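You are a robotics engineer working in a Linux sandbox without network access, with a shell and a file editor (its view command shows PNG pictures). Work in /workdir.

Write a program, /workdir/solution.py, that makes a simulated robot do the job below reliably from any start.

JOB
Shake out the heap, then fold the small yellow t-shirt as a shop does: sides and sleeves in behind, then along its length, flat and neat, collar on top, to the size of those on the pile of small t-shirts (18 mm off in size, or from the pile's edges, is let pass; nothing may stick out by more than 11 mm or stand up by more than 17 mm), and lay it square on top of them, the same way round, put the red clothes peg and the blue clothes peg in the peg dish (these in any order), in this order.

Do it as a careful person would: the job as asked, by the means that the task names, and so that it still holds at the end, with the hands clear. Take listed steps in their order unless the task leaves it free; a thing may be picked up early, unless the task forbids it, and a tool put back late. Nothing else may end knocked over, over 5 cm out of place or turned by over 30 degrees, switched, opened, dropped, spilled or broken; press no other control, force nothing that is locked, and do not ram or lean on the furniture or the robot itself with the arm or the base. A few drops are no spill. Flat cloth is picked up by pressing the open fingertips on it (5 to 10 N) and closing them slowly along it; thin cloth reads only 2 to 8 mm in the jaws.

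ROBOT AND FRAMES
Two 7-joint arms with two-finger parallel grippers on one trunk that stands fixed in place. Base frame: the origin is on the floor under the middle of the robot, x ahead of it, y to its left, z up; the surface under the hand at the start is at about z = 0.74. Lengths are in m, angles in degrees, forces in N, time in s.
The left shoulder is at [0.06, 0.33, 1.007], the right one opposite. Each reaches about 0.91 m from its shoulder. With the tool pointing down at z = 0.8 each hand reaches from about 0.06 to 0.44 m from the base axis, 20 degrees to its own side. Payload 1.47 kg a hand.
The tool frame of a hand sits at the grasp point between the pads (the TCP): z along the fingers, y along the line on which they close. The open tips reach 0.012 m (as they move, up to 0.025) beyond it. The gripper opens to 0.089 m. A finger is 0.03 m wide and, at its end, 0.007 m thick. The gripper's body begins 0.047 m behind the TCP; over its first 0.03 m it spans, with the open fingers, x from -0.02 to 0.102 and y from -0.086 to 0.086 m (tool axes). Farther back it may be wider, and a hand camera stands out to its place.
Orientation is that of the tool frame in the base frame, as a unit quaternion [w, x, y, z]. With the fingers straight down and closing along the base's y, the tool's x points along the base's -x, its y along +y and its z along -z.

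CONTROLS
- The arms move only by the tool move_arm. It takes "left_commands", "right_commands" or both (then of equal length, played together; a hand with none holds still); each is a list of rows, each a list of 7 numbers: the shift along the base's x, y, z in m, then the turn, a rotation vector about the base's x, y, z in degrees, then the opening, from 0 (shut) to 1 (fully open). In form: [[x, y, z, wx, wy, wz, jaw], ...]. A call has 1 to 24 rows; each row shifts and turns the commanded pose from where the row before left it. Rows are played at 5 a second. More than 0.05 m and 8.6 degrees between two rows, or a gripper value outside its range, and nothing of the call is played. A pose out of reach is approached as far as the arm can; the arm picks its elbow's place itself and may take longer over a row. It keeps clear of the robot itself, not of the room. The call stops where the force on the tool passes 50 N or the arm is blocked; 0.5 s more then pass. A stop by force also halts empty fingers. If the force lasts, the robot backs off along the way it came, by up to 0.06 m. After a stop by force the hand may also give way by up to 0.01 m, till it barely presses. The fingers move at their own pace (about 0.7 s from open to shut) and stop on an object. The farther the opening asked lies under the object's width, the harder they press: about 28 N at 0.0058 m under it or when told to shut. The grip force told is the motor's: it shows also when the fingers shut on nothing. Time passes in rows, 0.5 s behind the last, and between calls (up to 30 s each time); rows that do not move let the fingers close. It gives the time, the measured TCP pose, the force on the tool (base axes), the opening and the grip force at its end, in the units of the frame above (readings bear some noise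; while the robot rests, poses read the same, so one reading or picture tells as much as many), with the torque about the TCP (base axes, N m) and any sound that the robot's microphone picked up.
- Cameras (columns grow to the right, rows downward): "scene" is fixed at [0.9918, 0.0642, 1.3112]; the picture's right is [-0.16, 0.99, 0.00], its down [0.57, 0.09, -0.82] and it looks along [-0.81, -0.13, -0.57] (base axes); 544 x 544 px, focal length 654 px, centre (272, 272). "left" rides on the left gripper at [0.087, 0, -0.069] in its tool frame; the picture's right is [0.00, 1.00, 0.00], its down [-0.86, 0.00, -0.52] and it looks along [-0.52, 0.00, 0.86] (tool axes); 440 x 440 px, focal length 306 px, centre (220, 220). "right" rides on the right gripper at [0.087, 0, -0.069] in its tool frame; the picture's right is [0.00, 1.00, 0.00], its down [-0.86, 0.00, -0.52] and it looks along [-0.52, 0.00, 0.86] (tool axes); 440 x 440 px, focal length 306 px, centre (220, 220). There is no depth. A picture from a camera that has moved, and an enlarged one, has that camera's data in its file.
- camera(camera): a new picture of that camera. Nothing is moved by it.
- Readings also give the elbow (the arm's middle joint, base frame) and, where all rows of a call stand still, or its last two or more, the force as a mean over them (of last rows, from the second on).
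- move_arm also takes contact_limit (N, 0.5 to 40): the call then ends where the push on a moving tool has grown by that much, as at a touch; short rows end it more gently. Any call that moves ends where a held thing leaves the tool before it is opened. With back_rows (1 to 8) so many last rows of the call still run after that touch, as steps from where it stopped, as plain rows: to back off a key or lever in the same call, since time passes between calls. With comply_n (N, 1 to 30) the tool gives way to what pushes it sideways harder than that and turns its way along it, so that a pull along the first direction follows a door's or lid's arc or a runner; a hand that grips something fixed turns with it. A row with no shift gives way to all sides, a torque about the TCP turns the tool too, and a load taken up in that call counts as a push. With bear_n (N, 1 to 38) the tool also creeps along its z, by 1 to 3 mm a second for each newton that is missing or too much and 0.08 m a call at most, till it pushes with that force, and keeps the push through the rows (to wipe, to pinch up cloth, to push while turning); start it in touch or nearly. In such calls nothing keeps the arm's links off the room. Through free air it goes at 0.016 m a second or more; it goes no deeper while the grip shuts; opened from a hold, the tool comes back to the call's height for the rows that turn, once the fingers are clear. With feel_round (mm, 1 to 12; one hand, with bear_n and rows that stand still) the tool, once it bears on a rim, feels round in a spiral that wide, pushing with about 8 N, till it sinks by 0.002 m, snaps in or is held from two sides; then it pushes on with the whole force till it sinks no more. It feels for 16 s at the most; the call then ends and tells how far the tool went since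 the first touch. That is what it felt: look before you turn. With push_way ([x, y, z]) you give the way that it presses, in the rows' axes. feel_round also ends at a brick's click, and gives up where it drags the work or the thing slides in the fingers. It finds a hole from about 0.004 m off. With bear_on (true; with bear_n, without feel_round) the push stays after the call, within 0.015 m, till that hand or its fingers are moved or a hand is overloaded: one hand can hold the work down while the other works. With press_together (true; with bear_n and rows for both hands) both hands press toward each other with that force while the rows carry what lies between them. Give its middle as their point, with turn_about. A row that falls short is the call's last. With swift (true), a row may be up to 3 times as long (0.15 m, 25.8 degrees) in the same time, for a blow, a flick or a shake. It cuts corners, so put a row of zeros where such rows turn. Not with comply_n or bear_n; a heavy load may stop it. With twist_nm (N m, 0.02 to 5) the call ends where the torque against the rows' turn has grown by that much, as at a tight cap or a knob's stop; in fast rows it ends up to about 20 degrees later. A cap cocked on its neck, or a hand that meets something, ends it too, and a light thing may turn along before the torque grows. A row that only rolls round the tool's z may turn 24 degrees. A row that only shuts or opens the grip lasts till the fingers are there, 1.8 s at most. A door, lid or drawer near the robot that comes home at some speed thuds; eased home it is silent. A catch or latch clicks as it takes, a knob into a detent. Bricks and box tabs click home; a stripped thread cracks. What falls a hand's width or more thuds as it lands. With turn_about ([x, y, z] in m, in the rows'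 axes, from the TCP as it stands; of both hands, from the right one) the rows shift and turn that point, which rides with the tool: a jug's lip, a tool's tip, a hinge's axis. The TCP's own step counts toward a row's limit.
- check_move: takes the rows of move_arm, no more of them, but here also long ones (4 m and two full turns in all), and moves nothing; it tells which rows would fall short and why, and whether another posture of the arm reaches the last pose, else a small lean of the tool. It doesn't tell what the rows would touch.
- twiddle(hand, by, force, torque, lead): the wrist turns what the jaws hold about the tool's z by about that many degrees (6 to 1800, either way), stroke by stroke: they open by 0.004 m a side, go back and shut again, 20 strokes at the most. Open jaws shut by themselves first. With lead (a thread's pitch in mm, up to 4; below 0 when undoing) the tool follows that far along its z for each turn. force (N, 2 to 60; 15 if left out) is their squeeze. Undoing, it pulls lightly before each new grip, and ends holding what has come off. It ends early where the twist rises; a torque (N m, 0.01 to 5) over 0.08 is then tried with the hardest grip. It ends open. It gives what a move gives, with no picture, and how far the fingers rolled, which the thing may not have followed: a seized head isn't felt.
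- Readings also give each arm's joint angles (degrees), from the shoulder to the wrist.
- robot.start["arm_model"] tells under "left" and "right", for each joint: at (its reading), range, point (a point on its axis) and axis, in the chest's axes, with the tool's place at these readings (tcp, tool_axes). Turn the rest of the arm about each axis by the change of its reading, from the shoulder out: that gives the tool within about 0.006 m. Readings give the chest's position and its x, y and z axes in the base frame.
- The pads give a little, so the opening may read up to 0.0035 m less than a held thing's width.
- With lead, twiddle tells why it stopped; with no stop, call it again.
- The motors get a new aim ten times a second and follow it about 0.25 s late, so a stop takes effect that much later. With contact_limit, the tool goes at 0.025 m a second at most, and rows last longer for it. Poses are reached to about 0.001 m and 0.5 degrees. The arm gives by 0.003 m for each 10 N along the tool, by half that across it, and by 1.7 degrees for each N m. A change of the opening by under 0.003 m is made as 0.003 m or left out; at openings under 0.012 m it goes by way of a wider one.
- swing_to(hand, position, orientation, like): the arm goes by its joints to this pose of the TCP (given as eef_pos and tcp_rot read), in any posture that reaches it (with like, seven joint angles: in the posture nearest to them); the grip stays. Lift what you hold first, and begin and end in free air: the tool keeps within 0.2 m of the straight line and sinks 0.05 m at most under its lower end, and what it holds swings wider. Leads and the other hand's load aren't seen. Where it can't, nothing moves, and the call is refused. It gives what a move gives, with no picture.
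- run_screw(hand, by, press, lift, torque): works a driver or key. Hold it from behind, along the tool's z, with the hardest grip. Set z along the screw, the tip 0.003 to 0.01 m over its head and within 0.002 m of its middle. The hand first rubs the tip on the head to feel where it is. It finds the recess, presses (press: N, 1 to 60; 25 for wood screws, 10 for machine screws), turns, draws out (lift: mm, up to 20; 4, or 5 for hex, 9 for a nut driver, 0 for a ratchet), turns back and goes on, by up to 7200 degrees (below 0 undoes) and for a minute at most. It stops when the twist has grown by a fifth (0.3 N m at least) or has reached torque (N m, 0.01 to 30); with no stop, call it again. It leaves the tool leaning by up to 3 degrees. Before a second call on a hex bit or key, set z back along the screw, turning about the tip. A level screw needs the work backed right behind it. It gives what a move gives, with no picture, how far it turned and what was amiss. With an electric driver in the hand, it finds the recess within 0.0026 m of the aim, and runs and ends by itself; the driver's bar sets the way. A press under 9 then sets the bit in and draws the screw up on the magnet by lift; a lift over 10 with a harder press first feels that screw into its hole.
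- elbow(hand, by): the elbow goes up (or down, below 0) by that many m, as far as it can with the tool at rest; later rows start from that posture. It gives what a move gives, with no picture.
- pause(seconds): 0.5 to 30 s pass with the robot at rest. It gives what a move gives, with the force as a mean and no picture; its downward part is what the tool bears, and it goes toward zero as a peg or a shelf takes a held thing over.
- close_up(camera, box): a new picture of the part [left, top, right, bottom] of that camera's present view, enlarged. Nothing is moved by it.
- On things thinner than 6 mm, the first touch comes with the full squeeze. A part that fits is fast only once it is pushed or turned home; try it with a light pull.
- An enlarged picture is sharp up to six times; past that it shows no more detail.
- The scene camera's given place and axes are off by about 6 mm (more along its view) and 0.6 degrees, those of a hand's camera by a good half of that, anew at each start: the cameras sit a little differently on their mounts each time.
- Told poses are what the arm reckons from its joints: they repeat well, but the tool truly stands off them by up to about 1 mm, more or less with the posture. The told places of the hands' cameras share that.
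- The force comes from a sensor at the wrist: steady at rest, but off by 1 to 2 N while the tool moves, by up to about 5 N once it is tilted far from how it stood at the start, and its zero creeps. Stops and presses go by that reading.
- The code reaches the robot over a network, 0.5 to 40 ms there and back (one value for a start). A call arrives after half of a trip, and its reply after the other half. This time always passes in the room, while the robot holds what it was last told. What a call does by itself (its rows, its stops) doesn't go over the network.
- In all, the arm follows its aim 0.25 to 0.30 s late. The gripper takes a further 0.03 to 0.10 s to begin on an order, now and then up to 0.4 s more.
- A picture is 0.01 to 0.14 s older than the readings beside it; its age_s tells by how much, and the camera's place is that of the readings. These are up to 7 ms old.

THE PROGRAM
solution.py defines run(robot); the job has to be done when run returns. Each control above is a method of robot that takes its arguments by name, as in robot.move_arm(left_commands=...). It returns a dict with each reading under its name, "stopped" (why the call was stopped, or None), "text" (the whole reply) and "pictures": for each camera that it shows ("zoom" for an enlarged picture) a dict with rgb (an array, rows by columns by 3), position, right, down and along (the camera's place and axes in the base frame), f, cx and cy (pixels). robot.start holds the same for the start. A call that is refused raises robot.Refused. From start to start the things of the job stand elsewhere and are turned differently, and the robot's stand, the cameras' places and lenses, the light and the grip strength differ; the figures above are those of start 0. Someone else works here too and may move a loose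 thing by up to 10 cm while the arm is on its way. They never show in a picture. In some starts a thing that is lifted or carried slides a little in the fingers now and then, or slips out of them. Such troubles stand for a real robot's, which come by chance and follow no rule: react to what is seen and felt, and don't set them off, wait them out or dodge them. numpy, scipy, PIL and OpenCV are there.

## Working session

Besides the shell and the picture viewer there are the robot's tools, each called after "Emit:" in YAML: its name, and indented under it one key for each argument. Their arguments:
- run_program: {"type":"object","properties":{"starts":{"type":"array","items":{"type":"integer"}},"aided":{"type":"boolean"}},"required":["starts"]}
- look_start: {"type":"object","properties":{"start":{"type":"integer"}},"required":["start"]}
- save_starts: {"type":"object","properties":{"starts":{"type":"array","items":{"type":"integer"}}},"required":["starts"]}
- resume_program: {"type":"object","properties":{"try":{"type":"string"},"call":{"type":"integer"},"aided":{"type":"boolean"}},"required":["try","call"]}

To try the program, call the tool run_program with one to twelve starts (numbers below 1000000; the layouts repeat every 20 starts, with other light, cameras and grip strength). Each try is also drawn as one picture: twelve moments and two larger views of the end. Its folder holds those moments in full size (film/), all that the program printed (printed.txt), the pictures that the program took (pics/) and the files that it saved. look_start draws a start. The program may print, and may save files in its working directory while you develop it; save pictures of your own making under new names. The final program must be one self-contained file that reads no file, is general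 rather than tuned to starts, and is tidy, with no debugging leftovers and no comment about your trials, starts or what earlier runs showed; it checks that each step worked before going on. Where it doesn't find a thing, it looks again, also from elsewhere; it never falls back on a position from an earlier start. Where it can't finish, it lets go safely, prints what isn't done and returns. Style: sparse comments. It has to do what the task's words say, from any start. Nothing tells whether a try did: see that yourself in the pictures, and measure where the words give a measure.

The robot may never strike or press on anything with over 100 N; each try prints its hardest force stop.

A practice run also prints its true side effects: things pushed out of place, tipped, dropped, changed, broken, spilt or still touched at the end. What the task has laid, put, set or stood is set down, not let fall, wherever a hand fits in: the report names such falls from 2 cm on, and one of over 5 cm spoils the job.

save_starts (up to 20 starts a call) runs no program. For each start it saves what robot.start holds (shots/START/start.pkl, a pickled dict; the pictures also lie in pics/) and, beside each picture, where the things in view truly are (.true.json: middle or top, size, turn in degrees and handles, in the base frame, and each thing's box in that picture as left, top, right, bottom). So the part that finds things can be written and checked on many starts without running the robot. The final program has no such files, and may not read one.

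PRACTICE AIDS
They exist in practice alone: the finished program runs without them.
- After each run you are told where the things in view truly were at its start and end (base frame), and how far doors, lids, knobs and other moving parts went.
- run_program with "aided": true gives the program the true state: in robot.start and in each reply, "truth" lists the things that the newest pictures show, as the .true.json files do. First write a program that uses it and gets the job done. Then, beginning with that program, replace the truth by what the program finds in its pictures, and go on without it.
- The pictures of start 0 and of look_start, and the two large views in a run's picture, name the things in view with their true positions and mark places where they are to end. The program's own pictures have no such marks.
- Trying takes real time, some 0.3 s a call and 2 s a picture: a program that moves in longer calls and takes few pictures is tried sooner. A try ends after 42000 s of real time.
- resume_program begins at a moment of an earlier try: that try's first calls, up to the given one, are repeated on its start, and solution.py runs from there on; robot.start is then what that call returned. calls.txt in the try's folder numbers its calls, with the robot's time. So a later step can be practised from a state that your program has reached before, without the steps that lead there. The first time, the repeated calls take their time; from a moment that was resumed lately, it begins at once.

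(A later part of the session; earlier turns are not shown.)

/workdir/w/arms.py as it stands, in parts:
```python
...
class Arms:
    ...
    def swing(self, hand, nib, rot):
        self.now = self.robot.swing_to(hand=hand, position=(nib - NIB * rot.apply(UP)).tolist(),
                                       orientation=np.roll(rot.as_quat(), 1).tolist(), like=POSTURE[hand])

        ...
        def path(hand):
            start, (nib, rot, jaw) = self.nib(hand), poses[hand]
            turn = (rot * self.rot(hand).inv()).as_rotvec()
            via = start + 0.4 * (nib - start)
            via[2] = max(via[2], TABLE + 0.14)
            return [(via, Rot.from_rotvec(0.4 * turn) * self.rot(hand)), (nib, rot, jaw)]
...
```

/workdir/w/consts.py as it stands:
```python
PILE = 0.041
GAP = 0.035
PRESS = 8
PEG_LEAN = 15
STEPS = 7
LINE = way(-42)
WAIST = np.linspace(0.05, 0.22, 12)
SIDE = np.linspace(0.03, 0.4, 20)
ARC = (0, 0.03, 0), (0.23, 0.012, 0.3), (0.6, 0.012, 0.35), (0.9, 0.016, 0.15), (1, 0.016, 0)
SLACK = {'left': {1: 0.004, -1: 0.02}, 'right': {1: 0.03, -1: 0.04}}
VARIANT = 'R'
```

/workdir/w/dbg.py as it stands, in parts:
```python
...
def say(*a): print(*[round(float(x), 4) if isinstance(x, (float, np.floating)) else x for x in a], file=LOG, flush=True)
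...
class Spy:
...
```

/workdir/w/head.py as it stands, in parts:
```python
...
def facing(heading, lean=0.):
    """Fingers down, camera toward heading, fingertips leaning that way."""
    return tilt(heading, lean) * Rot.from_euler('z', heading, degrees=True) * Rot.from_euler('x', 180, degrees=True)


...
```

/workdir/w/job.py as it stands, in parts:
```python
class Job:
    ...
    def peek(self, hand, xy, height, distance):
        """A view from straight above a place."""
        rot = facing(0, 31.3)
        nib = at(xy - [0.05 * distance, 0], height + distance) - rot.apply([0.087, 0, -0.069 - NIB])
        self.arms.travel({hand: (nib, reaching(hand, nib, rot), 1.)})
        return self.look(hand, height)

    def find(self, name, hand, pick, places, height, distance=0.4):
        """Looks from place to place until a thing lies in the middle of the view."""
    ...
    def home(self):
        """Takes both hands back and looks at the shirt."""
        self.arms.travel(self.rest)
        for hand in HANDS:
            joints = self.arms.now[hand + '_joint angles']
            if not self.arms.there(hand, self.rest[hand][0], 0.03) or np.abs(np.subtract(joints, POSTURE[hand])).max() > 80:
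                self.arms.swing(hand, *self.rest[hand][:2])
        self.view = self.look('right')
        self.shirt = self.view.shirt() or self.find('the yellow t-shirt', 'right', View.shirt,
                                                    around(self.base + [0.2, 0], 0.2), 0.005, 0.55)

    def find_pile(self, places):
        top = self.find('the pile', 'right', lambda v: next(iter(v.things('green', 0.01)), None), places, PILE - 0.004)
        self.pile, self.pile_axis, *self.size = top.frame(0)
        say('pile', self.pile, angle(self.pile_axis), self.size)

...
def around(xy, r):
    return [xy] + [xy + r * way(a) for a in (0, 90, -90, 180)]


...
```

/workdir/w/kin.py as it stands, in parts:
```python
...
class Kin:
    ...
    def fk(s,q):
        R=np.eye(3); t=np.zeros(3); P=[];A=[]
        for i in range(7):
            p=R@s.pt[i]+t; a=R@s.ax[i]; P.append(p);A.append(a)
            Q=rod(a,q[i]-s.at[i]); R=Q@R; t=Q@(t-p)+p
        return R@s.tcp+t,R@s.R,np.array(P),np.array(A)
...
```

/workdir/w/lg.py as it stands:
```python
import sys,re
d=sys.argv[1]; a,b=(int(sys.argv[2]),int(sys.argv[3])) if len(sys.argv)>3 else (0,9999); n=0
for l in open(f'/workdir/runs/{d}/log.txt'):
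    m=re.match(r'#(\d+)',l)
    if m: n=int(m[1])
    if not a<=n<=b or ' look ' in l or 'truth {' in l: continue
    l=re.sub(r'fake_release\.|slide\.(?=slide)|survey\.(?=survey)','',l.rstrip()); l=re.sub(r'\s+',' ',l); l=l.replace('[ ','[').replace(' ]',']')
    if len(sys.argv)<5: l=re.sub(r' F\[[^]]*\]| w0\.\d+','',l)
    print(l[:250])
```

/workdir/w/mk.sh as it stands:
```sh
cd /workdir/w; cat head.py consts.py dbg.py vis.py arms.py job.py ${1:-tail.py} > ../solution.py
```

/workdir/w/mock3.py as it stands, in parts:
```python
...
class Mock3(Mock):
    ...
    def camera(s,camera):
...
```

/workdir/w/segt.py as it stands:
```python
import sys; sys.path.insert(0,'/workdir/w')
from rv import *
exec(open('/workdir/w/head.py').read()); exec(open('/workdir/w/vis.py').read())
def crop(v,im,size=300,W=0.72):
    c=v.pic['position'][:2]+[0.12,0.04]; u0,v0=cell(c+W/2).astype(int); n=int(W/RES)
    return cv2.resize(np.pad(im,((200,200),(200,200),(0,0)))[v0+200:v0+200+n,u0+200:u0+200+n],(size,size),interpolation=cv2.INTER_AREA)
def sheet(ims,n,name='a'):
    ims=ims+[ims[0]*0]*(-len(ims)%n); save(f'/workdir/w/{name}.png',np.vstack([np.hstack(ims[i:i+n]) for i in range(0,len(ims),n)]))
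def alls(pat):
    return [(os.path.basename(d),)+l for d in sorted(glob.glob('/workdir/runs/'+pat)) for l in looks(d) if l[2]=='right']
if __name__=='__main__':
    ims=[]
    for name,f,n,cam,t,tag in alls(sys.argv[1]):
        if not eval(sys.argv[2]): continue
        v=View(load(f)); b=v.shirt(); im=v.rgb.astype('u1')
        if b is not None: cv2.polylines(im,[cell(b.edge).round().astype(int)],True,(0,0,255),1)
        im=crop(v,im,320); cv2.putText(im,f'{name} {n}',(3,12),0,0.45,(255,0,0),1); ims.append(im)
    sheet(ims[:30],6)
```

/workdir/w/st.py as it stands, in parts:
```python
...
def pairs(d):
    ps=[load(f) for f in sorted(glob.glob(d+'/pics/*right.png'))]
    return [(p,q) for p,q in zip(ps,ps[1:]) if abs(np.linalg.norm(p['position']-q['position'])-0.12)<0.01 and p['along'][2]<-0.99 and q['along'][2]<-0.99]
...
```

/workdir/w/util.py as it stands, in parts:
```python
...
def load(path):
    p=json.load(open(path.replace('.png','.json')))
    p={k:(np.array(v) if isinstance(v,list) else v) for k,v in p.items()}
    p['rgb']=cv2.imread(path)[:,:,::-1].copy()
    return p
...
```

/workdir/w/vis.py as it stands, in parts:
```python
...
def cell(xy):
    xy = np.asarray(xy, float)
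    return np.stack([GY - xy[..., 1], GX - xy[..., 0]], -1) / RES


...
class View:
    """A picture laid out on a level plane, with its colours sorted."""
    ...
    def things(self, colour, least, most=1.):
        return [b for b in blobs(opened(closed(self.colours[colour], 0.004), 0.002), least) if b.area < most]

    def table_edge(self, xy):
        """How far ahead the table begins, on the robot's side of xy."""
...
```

View /workdir/runs/018_start100/film.png

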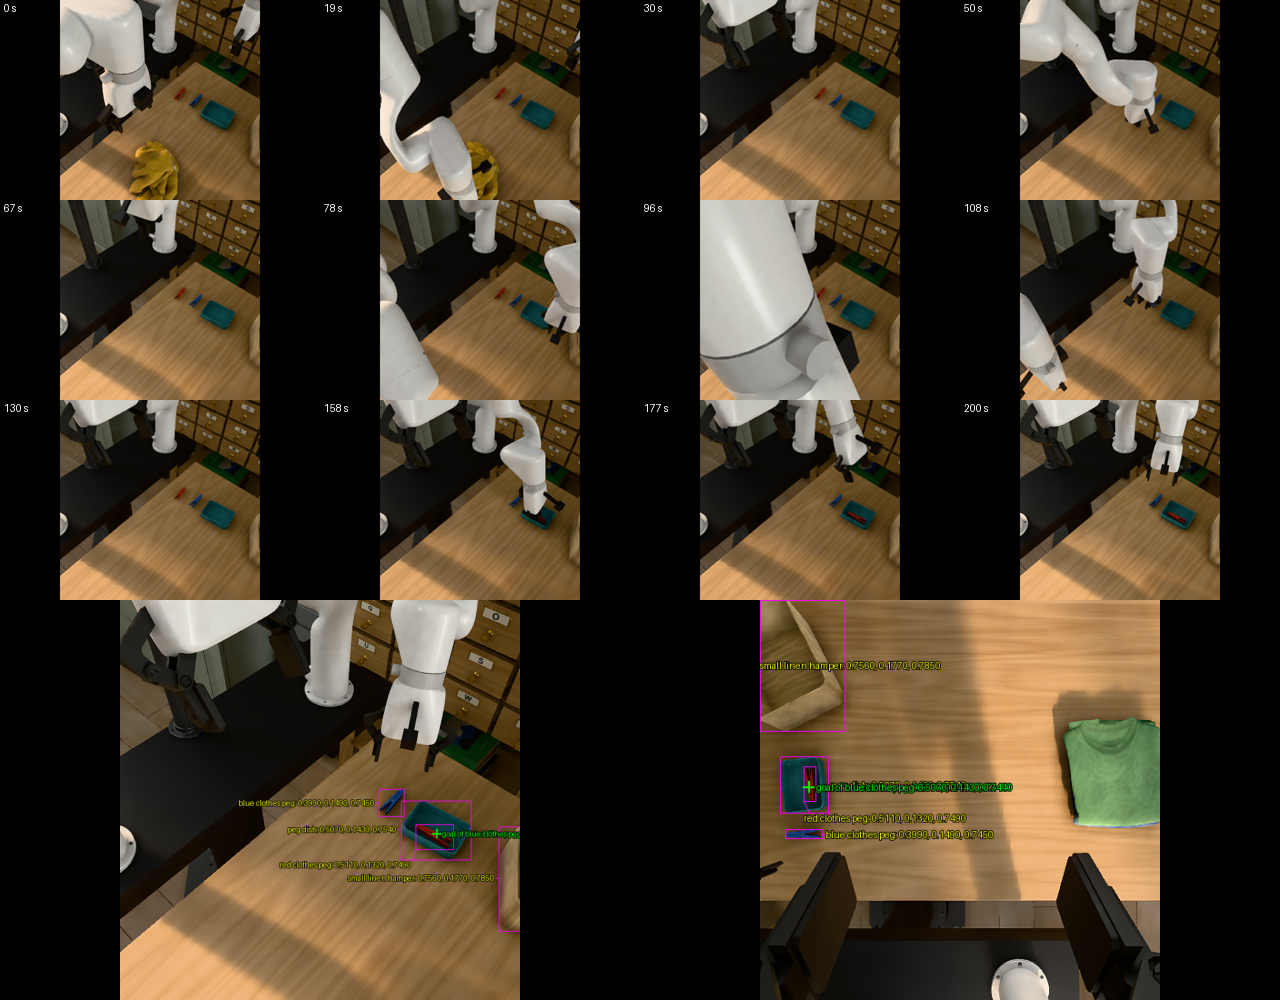

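```bash
cd /workdir && cat > /tmp/c.py <<'E'
import sys,re,pickle; sys.path.insert(0,'/workdir/w')
from kin import *
np.set_printoptions(precision=3,suppress=True,linewidth=200)
st=pickle.load(open('/workdir/shots/0/start.pkl','rb'))
K={h:Kin(st['arm_model'][h]) for h in ('left','right')}
print(st['arm_model']['left']['range']); print(K['left'].fk(np.zeros(7)))
for s in (100,102,113,117,118,115,116,106,105):
    L=open(f'/workdir/runs/018_start{s}/log.txt').read().split('\n'); n=0
    for i,l in enumerate(L):
        if 'leant' in l:
            p=L[i-1] if L[i-1].startswith('#') else L[i-2]
            q=np.radians([float(x) for x in re.search(r'l:.*?J\[([^]]*)\]',p)[1].split()])
            x,R,P,A=K['left'].fk(q); n+=1
            if n in(1,3,6) or s==118: print(s,p.split()[0],p.split()[2],np.degrees(q),'elbow',P[3],'p4',P[4],'wrist',P[5],'tcp',x)
E
python3 /tmp/c.py; sed -n 60,135p w/e5.py; head -8 runs/018_start118/log.txt | cut -c1-150
```

```text
[[-175.0, 175.0], [-116.0, 118.0], [-175.0, 175.0], [-3.0, 181.0], [-175.0, 175.0], [-95.0, 178.0], [-175.0, 175.0]]
(array([-0.041,  0.33 ,  1.889]), array([[-1.,  0., -0.],
       [-0., -1.,  0.],
       [-0.,  0.,  1.]]), array([[ 0.06 ,  0.33 ,  1.007],
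       [ 0.06 ,  0.33 ,  1.007],
       [ 0.06 ,  0.33 ,  1.3  ],
       [ 0.112,  0.33 ,  1.3  ],
       [ 0.035,  0.33 ,  1.643],
       [ 0.035,  0.33 ,  1.643],
       [-0.041,  0.33 ,  1.739]]), array([[ 0.,  0., -1.],
       [-0.,  1.,  0.],
       [ 0.,  0., -1.],
       [ 0.,  1., -0.],
       [-0., -0., -1.],
       [-0.,  1., -0.],
       [ 0., -0., -1.]]))
100 #98 put_peg.travel [ 72. -42. -43. 165. -69.  38.  66.] elbow [0.042 0.5   1.25 ] p4 [0.24  0.253 1.099] wrist [0.24  0.253 1.099] tcp [0.361 0.15  0.896]
100 #104 put_peg.travel [ 69. -42. -44. 165. -61.  34.  46.] elbow [0.034 0.5   1.25 ] p4 [0.246 0.265 1.098] wrist [0.246 0.265 1.098] tcp [0.361 0.151 0.897]
100 #111 put_peg.travel [ 70. -40. -50. 161. -47.  32.  12.] elbow [0.042 0.496 1.253] p4 [0.272 0.279 1.101] wrist [0.272 0.279 1.101] tcp [0.381 0.157 0.901]
102 #95 put_peg.find.peek.travel [ 97. -26. -44. 142. -58.  52.  88.] elbow [0.108 0.419 1.287] p4 [0.262 0.125 1.173] wrist [0.262 0.125 1.173] tcp [0.391 0.048 0.963]
102 #100 put_peg.travel [101. -27. -38. 156. -62.  46.  92.] elbow [0.11  0.418 1.287] p4 [0.185 0.123 1.111] wrist [0.185 0.123 1.111] tcp [0.279 0.032 0.889]
102 #111 put_peg.travel [ 98. -26. -37. 158. -62.  44.  84.] elbow [0.104 0.415 1.289] p4 [0.186 0.131 1.099] wrist [0.186 0.131 1.099] tcp [0.278 0.045 0.874]
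113 #84 put_peg.travel [ 50. -36.  22. 168. -19.  30.  63.] elbow [-0.041  0.419  1.273] p4 [0.109 0.156 1.095] wrist [0.109 0.156 1.095] tcp [0.223 0.047 0.89 ]
113 #90 put_peg.travel [ 51. -35.  21. 168. -21.  30.  64.] elbow [-0.035  0.418  1.275] p4 [0.11  0.155 1.093] wrist [0.11  0.155 1.093] tcp [0.221 0.048 0.886]
113 #97 put_peg.travel [ 53. -33.  15. 167. -23.  28.  55.] elbow [-0.021  0.415  1.28 ] p4 [0.125 0.155 1.095] wrist [0.125 0.155 1.095] tcp [0.23  0.041 0.889]
117 #101 put_peg.travel [ 63. -46. -32. 172. -42.  32.  18.] elbow [0.003 0.503 1.243] p4 [0.202 0.257 1.09 ] wrist [0.202 0.257 1.09 ] tcp [0.301 0.13  0.888]
117 #103 put_peg.find.peek.travel [ 63. -46. -33. 173. -42.  32.  17.] elbow [0.004 0.504 1.242] p4 [0.201 0.259 1.084] wrist [0.201 0.259 1.084] tcp [0.295 0.134 0.879]
117 #109 put_peg.travel [ 63. -46. -33. 173. -42.  31.  16.] elbow [0.004 0.504 1.242] p4 [0.201 0.259 1.084] wrist [0.201 0.259 1.084] tcp [0.296 0.13  0.882]
118 #79 fold_length.carry [   4.  103.   82.   57.  -23.    3. -115.] elbow [0.34  0.258 0.934] p4 [ 0.559 -0.     0.844] wrist [ 0.559 -0.     0.844] tcp [ 0.727 -0.193  0.802]
118 #80 fold_length.carry [   4.  105.   84.   56.  -24.    4. -118.] elbow [0.337 0.258 0.926] p4 [0.561 0.003 0.835] wrist [0.561 0.003 0.835] tcp [ 0.727 -0.189  0.792]
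118 #81 fold_length.carry [   4.  105.   85.   56.  -24.    4. -118.] elbow [0.338 0.258 0.927] p4 [0.562 0.002 0.84 ] wrist [0.562 0.002 0.84 ] tcp [ 0.73 -0.19  0.8 ]
118 #82 fold_length.fake_release.release [   8.   97.   83.   47.  -22.   10. -112.] elbow [0.34  0.238 0.965] p4 [0.595 0.004 0.906] wrist [0.595 0.004 0.906] tcp [ 0.764 -0.189  0.873]
118 #179 travel [128. -22. -85. 118. -45.  54.  58.] elbow [0.166 0.381 1.28 ] p4 [0.394 0.124 1.206] wrist [0.394 0.124 1.206] tcp [0.515 0.052 0.99 ]
118 #180 travel [ 149.  -36. -101.   85.  -35.   88.   28.] elbow [0.241 0.379 1.238] p4 [0.508 0.156 1.287] wrist [0.508 0.156 1.287] tcp [0.558 0.101 1.04 ]
115 #79 fold_length.carry [   5.  103.   83.   54.  -21.    5. -117.] elbow [0.338 0.253 0.935] p4 [0.568 0.002 0.848] wrist [0.568 0.002 0.848] tcp [ 0.736 -0.188  0.803]
115 #81 fold_length.carry [   5.  104.   86.   54.  -22.    5. -119.] elbow [0.338 0.253 0.933] p4 [0.569 0.001 0.853] wrist [0.569 0.001 0.853] tcp [ 0.738 -0.19   0.815]
116 #89 fold_length.carry [  -1.   98.   75.   61.   -7.    4. -125.] elbow [0.349 0.284 0.953] p4 [0.576 0.035 0.853] wrist [0.576 0.035 0.853] tcp [ 0.744 -0.149  0.787]
116 #193 put_peg.travel [ 148.  -20. -130.  127.   -3.   31.  -63.] elbow [0.193 0.366 1.271] p4 [0.445 0.234 1.065] wrist [0.445 0.234 1.065] tcp [0.538 0.147 0.84 ]
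116 #205 put_peg [ 170.  -53. -125.   90.  -64.   62.   93.] elbow [0.316 0.331 1.159] p4 [0.542 0.086 1.049] wrist [0.542 0.086 1.049] tcp [0.63  0.045 0.81 ]
106 #82 fold_length.carry [   4.  100.   78.   52.  -17.    8. -118.] elbow [0.342 0.259 0.945] p4 [0.586 0.024 0.853] wrist [0.586 0.024 0.853] tcp [ 0.754 -0.164  0.795]
106 #84 fold_length.carry [   6.  105.   90.   46.  -18.   10. -130.] elbow [0.336 0.248 0.931] p4 [0.598 0.027 0.855] wrist [0.598 0.027 0.855] tcp [ 0.775 -0.156  0.813]
105 #79 fold_length.carry [   3.  107.   86.   52.  -24.    7. -122.] elbow [0.336 0.263 0.918] p4 [0.58  0.028 0.824] wrist [0.58  0.028 0.824] tcp [ 0.753 -0.157  0.774]
            if f > 0.9 or DRY: break
            span += 0.016
            both([(hold, hang + high)])
        span -= max(0, f - 1) * 0.004
        say('span', span, f)
        a.shake(HANDS, 0.06)
        s.look('scene')
        both([(begin, hang + 0.02)])
        both([(begin + 0.01 * drag, hang), (mid - 0.04 * drag, 0.04), (mid, 0.012)], 0.055)
        a.release(HANDS); s.home()
    def hemlay(s, ideal, hd):
        H1, H2, S1, S2, N = s.keys(ideal)
        l, r = sorted([H1, H2], key=lambda p: -p[1]); l, r = s.edge(l, 0.017), s.edge(r, 0.017); e = angle(r - l)
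        heads = (e + 3, e + 3) if hd else (e + 90, e + 90)
        s.spread((l, r), heads, 0.25, 0.41, np.array([s.xh + 0.005, s.yc - 0.01]), way(-86), way(184), 0.43, 0.07)
    def side(s, sign, ideal, share, lean):
        a = s.a
        H1, H2, S1, S2, N = s.keys(ideal)
        if sign > 0:
            s.o = (H1 + H2) / 2; s.u = unit(N - s.o)
        o, u = s.o, s.u; v = sign * leftof(u)
        H, S = (H2, S1) if ((H2 - H1) @ v > 0) else (H1, S2)
        H = s.edge(H, 0) - 0.010 * v + 0.014 * u
        if share and not DRY:
            c = s.blob.edge[norm(s.blob.edge - S, axis=1) < 0.07]
            S = c[np.argmax(c @ (v + 0.25 * u))] - 0.014 * v - 0.008 * u
        else: S = s.edge(S, 0.012)
        pts = {'left': H, 'right': S}
        a.pinch({'left': (H, angle(u) - 12, 44), 'right': (S, angle(u) + 12 * (sign > 0))}, lift=0.015)
        R0 = {h: a.rot(h) for h in HANDS}
        shift = 0.03
        if sign > 0:
            while norm(o - (0.143 - shift) * v - SHOULDER['left'][:2]) > 0.765 and o[1] + 0.107 + shift < s.ymax - 0.04: shift += 0.005
        else: shift = 0.
        say('side', sign, o, u, H, S, shift)
        s.o = o = o + shift * v
        paths = {}
        for h, p in pts.items():
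            along, out = (p - o) @ u, (p - o) @ v + shift - 0.02
            line = 0.09 + 0.0225 * along / 0.40; flap = out - line
            def P(lat, z, l=0):
                q = at(o + along * u + lat * v, z)
                return q, reaching(h, q, tilt(angle(v), l * (0.6 if h == 'left' else 0)) * R0[h], 0.628)
            paths[h] = [P(out - 0.004, 0.03), P(line + 0.55 * flap, 0.012 + 0.6 * flap), P(line - 0.2 * flap, 0.012 + 0.7 * flap, lean / 2), P(line - 0.8 * flap, 0.016 + 0.3 * flap, lean), P(line - flap + 0.003, 0.016, lean)]
        a.move(paths, 0.035)
        a.release(HANDS, -v); s.home()
    def length(s, n):
        a = s.a; o, u = s.o, s.u; v = leftof(u)
        if DRY: lo, hi, mid = 0, 0.43, 0
        else:
            A, B = (s.blob.points - o) @ u, (s.blob.points - o) @ v
            mid = (np.percentile(B, 2) + np.percentile(B, 98)) / 2
            lo, hi = np.percentile(A[abs(B - mid) < 0.06], 0.7), np.percentile(A, 99.7)
        say('length', lo, hi, mid)
        o = o + mid * v + lo * u; flap = hi - lo - 0.244 - 0.032
        pts = {'left': 0.068, 'right': -0.068} if n == 2 else {'right': 0.}
        a.pinch({h: (o + 0.012 * u + l * v, angle(u) - 90) for h, l in pts.items()}, lift=0.015) if n == 1 else a.pinch({h: (o + 0.012 * u + l * v, angle(u) + (90 if h == 'left' else -90)) for h, l in pts.items()}, lift=0.015)
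        back = 0.02
        while n == 2 and norm(o + (2 * flap + 0.03 - back) * u + 0.068 * v - SHOULDER['left'][:2]) > 0.78: back += 0.01
        f = o + (flap + 0.032 - back) * u
        a.carry({h: [at(f + x * u + l * v, z) for x, z in [(-flap + 0.006, 0.035), (-0.55 * flap, 0.012 + 0.65 * flap), (0.2 * flap, 0.012 + 0.8 * flap), (0.8 * flap, 0.02 + 0.3 * flap), (flap - 0.008, 0.024)]] for h, l in pts.items()}, 0.04)
        a.release(list(pts), u); s.home()
        s.f = f
    def transfer(s):
        a = s.a; u = s.u; v = leftof(u); f = s.f
        if not DRY:
            A, B = (s.blob.points - f) @ u, (s.blob.points - f) @ v
            mid = (np.percentile(B, 2) + np.percentile(B, 98)) / 2
            f = f + mid * v + np.percentile(A[abs(B - mid) < 0.04], 0.7) * u
        t = TRUTH.get('small green t-shirt') or next((t for k, t in TRUTH.items() if 'green' in k), dict(centre=[s.c[0], s.c[1] - 0.35], yaw=-90))
        pc = np.array(t['centre'][:2]); pu = way(wrap(t['yaw'] + 90, 180))
        say('pile', t, f)
        a.pinch({'right': (f + 0.014 * u, angle(u) + 90)}, 0.05)
        a.carry({'right': [at(f + 0.04 * u, 0.12), at(f + 0.2 * u, 0.33)]})
        s.look('scene'); s.look('left')
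        far = pc + 0.11 * pu; near = pc - 0.115 * pu
VARIANT F
   thing red clothes peg [0.382, 0.005, 0.745] -69.0 0
   thing blue clothes peg [0.442, 0.036, 0.745] -85.0 0
   thing peg dish [0.537, 0.042, 0.754] -91.0 0
#1 [3.5s/14] survey.survey.swing l:[0.56  0.201 1.044] F[-0.2  0.   0.3] w0.0888 J[21  8 -7 95  1 77 -6]
#2 [7.2s/29] survey.survey.swing r:[ 0.437 -0.28   1.26 ] F[ 0.2 -0.2  0.5] w0.0888 J[ 12 -37  -1 113  -7  71  12]
#3 [8.1s/34] survey.survey.find.peek.travel r:[ 0.433 -0.271  1.201] F[ 0.2 -0.1  0.1] w0.0888 J[ 12 -40   0 125  -7  64  14]
#4 look right survey.survey.find.peek.look
```

```bash
cd /workdir && cat > /tmp/v.py <<'E'
import sys; sys.path.insert(0,'/workdir/w')
from segt import *
ims=[]
for d in sorted(glob.glob('/workdir/runs/018_*')):
    f=sorted(x for x in glob.glob(d+'/pics/*right.png') if '/000' not in x)[0]
    im=load(f)['rgb'].copy(); cv2.putText(im,d[-3:],(3,14),0,0.5,(255,0,0),1); ims.append(im)
sheet(ims,4)
E
rm -f w/a.png; python3 /tmp/v.py
```

```text
(no output)
```

View /workdir/w/a.png

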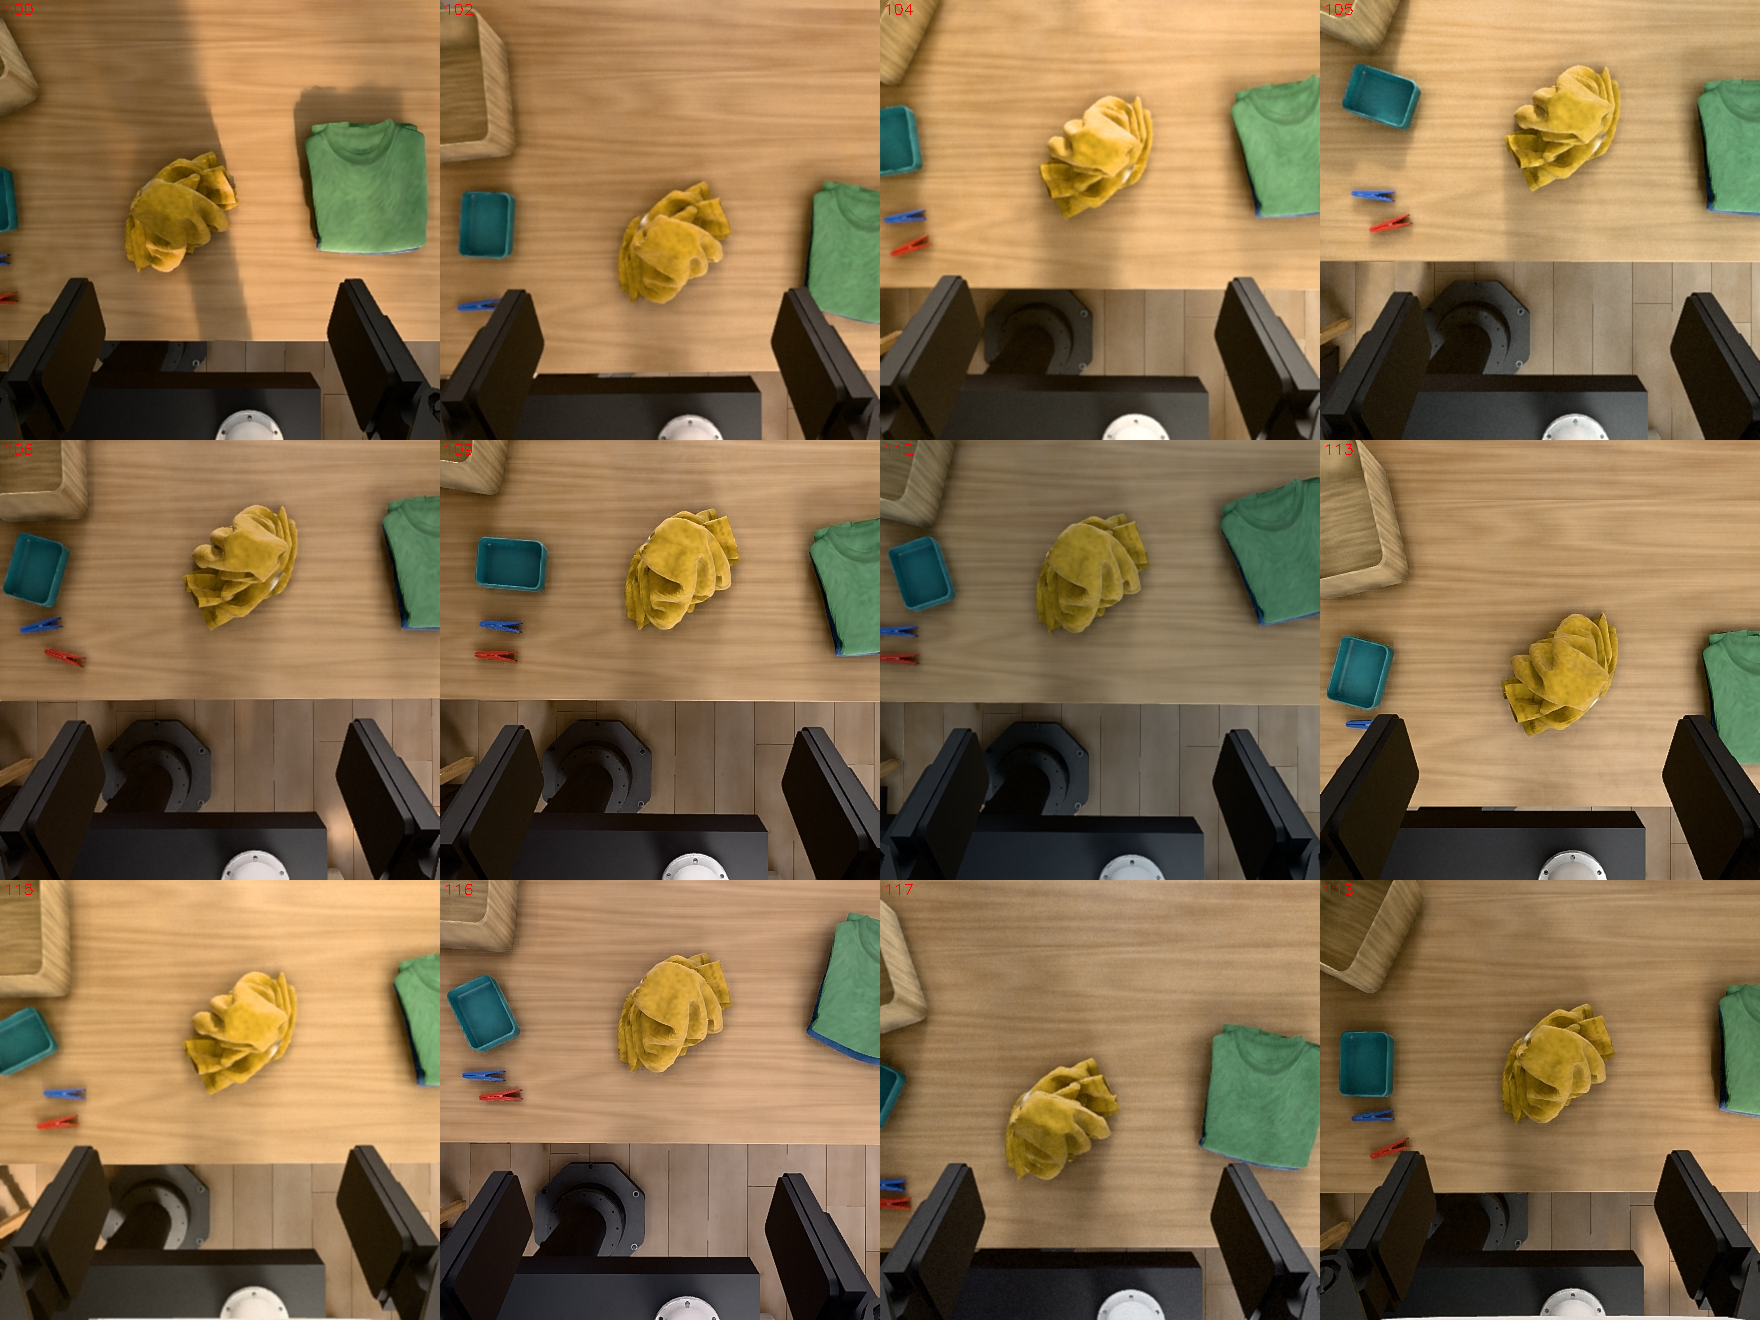

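```bash
cd /workdir && python3 w/lg.py 018_start106 140 186 F | sed -E 's/ J\[[^]]*\]//' | cut -c1-170; python3 - <<'E'
import sys; sys.path.insert(0,'/workdir/w')
from segt import *
d='/workdir/runs/018_start106'
fs=sorted(glob.glob(d+'/pics/*left.png'))[1:]
ims=[]
for f in fs[:8]:
    im=load(f)['rgb'].copy(); cv2.putText(im,os.path.basename(f),(3,14),0,0.5,(255,0,0),1); ims.append(im)
sheet(ims,4)
E
```

```text
#140 [258.3s/2006] travel r:[0.47 -0.337 1.26] F[-1.4 2.3 1.1] w0.0888
#141 [260.2s/2013] put_peg.find.peek.travel l:[0.601 0.017 0.963] F[0. 0.3 -0.1] w0.0888
#143 [261.3s/2018] put_peg.find.peek.travel l:[0.586 0.051 0.962] F[0. 0.2 0.] w0.0888
#145 [263.2s/2026] put_peg.find.peek.travel l:[0.439 0.016 0.884] F[0.2 0.2 -0.4] w0.0888
#147 [266.2s/2036] put_peg.travel l:[0.483 0.024 0.824] F[0.1 -0.2 0.] w0.0439
peg red [0.483 0.018] [0.479 0.016] [0.481 0.017] -108.4008 dish [0.639 0.052] -12.1509
#149 [267.1s/2039] put_peg l:[0.483 0.022 0.785] F[0.5 0.1 0.2] w0.0439
#150 [268.7s/2045] put_peg l:[0.482 0.023 0.767] F[0.4 0.3 0.8] w0.0439
 > stopped in row 3 (left hand): the force on the tool changed by as much as was asked; the commanded pose now lies on the row's line, as far along as the tool got
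#151 [270.7s/2053] put_peg l:[0.483 0.024 0.769] F[0.2 0.1 -0.2] w0.0156
#152 [271.8s/2059] put_peg l:[0.483 0.023 0.806] F[0.3 0. -0.2] w0.0156
#153 [273.8s/2068] put_peg l:[0.575 0.033 0.806] F[0. -0.2 -0.5] w0.0097
 > stopped in row 8 (left hand): the held thing left the tool; the commanded pose is now the measured one
#154 [275.7s/2074] put_peg l:[0.576 0.033 0.855] F[0.1 0.3 -0.3] w0.0237
#155 [277.1s/2078] put_peg.find.peek.travel l:[0.585 0.052 0.963] F[0.2 0.3 -0.2] w0.0888
 thing red clothes peg [0.554, 0.013, 0.747] -80.0 90
 thing blue clothes peg [0.48, 0.072, 0.745] -84.0 0
#157 [279.0s/2085] put_peg.find.peek.travel l:[0.51 0.006 0.884] F[0.2 0.4 0.] w0.0888
#159 [281.5s/2093] put_peg.travel l:[0.556 0.009 0.822] F[0.1 0.5 0.1] w0.0439
#161 [283.3s/2101] put_peg.find.peek.travel l:[0.586 0.052 0.963] F[0.2 0.1 -0.1] w0.0888
#163 [285.2s/2108] put_peg.find.peek.travel l:[0.511 0.007 0.884] F[0. 0.3 -0.1] w0.0888
#165 [287.7s/2117] put_peg.travel l:[0.555 0.008 0.823] F[0.4 0.2 -0.1] w0.0449
#167 [289.5s/2123] put_peg.find.peek.travel l:[0.586 0.052 0.963] F[0.3 0.4 -0.1] w0.0888
#169 [290.6s/2128] put_peg.find.peek.travel l:[0.509 0.007 0.884] F[0.3 0.5 -0.1] w0.0883
#171 [292.4s/2136] put_peg.travel l:[0.556 0.007 0.823] F[0. 0.4 0.] w0.0439
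#173 [294.0s/2143] put_peg.find.peek.travel l:[0.586 0.051 0.964] F[0.4 0. -0.3] w0.0883
#175 [295.9s/2150] put_peg.find.peek.travel l:[0.511 0.007 0.884] F[0.1 0.1 0.] w0.0883
#177 [298.4s/2158] put_peg.travel l:[0.556 0.008 0.823] F[0.2 -0.1 -0.3] w0.0449
#179 [301.0s/2168] put_peg.find.peek.travel l:[0.586 0.052 0.961] F[0.1 0.2 0.1] w0.0888
#181 [302.9s/2174] put_peg.find.peek.travel l:[0.601 0.017 0.964] F[0. 0.1 0.] w0.0888
#183 [303.9s/2178] put_peg.find.peek.travel l:[0.585 0.05 0.963] F[0. 0.2 -0.3] w0.0888
#185 [305.1s/2182] put_peg.find.peek.travel l:[0.436 0.071 0.884] F[0.1 0.1 -0.4] w0.0888
```

View /workdir/w/a.png

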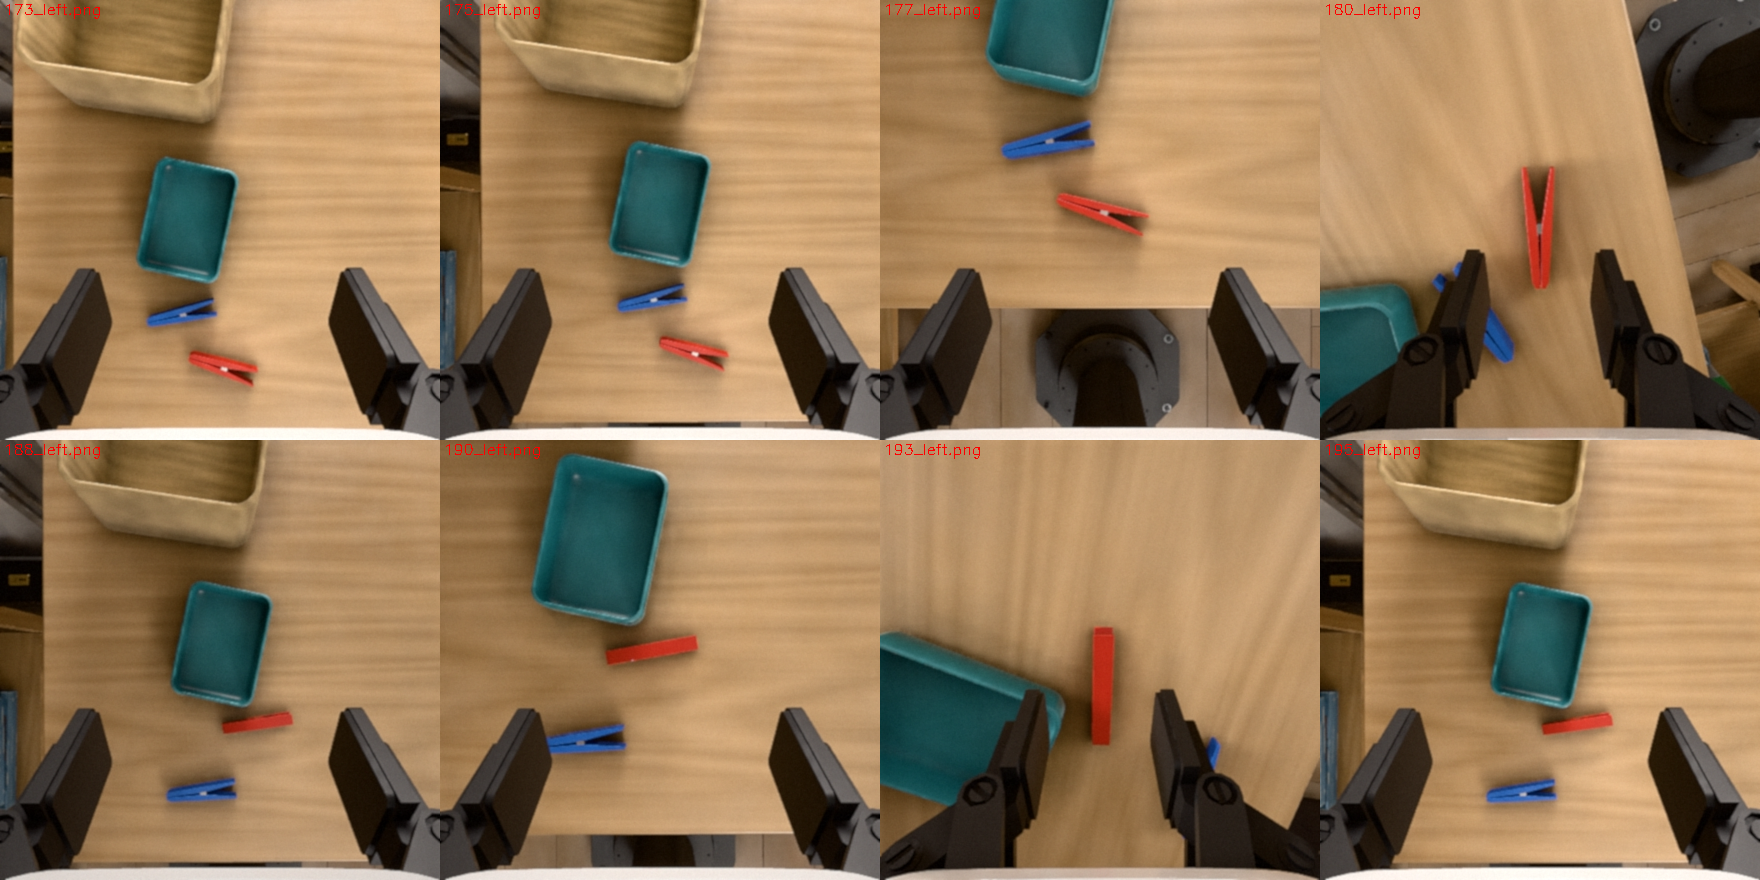

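```bash
cd /workdir && cp w/job.py w/job_v1.py && cp w/arms.py w/arms_v1.py && cp w/vis.py w/vis_v1.py && python3 - <<'E'
import sys; sys.path.insert(0,'/workdir/w')
from segt import *
v=View(load('/workdir/runs/018_start106/pics/193_left.png'),0.008)
print([(b.centre,b.area) for b in v.things('red',0.0001)], v.rgb[tuple(cell([0.554,0.013]).astype(int)[::-1])])
E
cat > w/t_survey.py <<'E'
def run(robot):
    spy = Spy(robot); j = Job(spy); a = j.arms
    a.swing('left', np.array([0.6, 0.3, 1.08]), facing(0))
    spy.camera(camera='left')
    a.swing('right', *j.rest['right'][:2])
    heap = j.find('the yellow t-shirt', 'right', View.shirt, around(np.array([0.5, -0.27]), 0.22), 0.005, 0.56)
    say('edge', j.view.table_edge(heap.centre), heap.centre)
    green = j.view.things('green', 0.004)[:1]
    for d in ([0.03, 0.15], [0.11, 0.24]): j.peek('right', heap.centre + d, 0, 0.52)
    j.find_pile([b.centre for b in green] + around(heap.centre - [0, 0.35], 0.2))
    for dy in (-0.06, 0.06): j.peek('right', j.pile + [-0.02, dy], 0.04, 0.36)
    say('ALL', TRUTH)
E
sh w/mk.sh t_survey.py
```

```text
[(array([ 0.55637931, -0.00615517]), 0.000464)] [180.8336   38.59708  18.70674]
```

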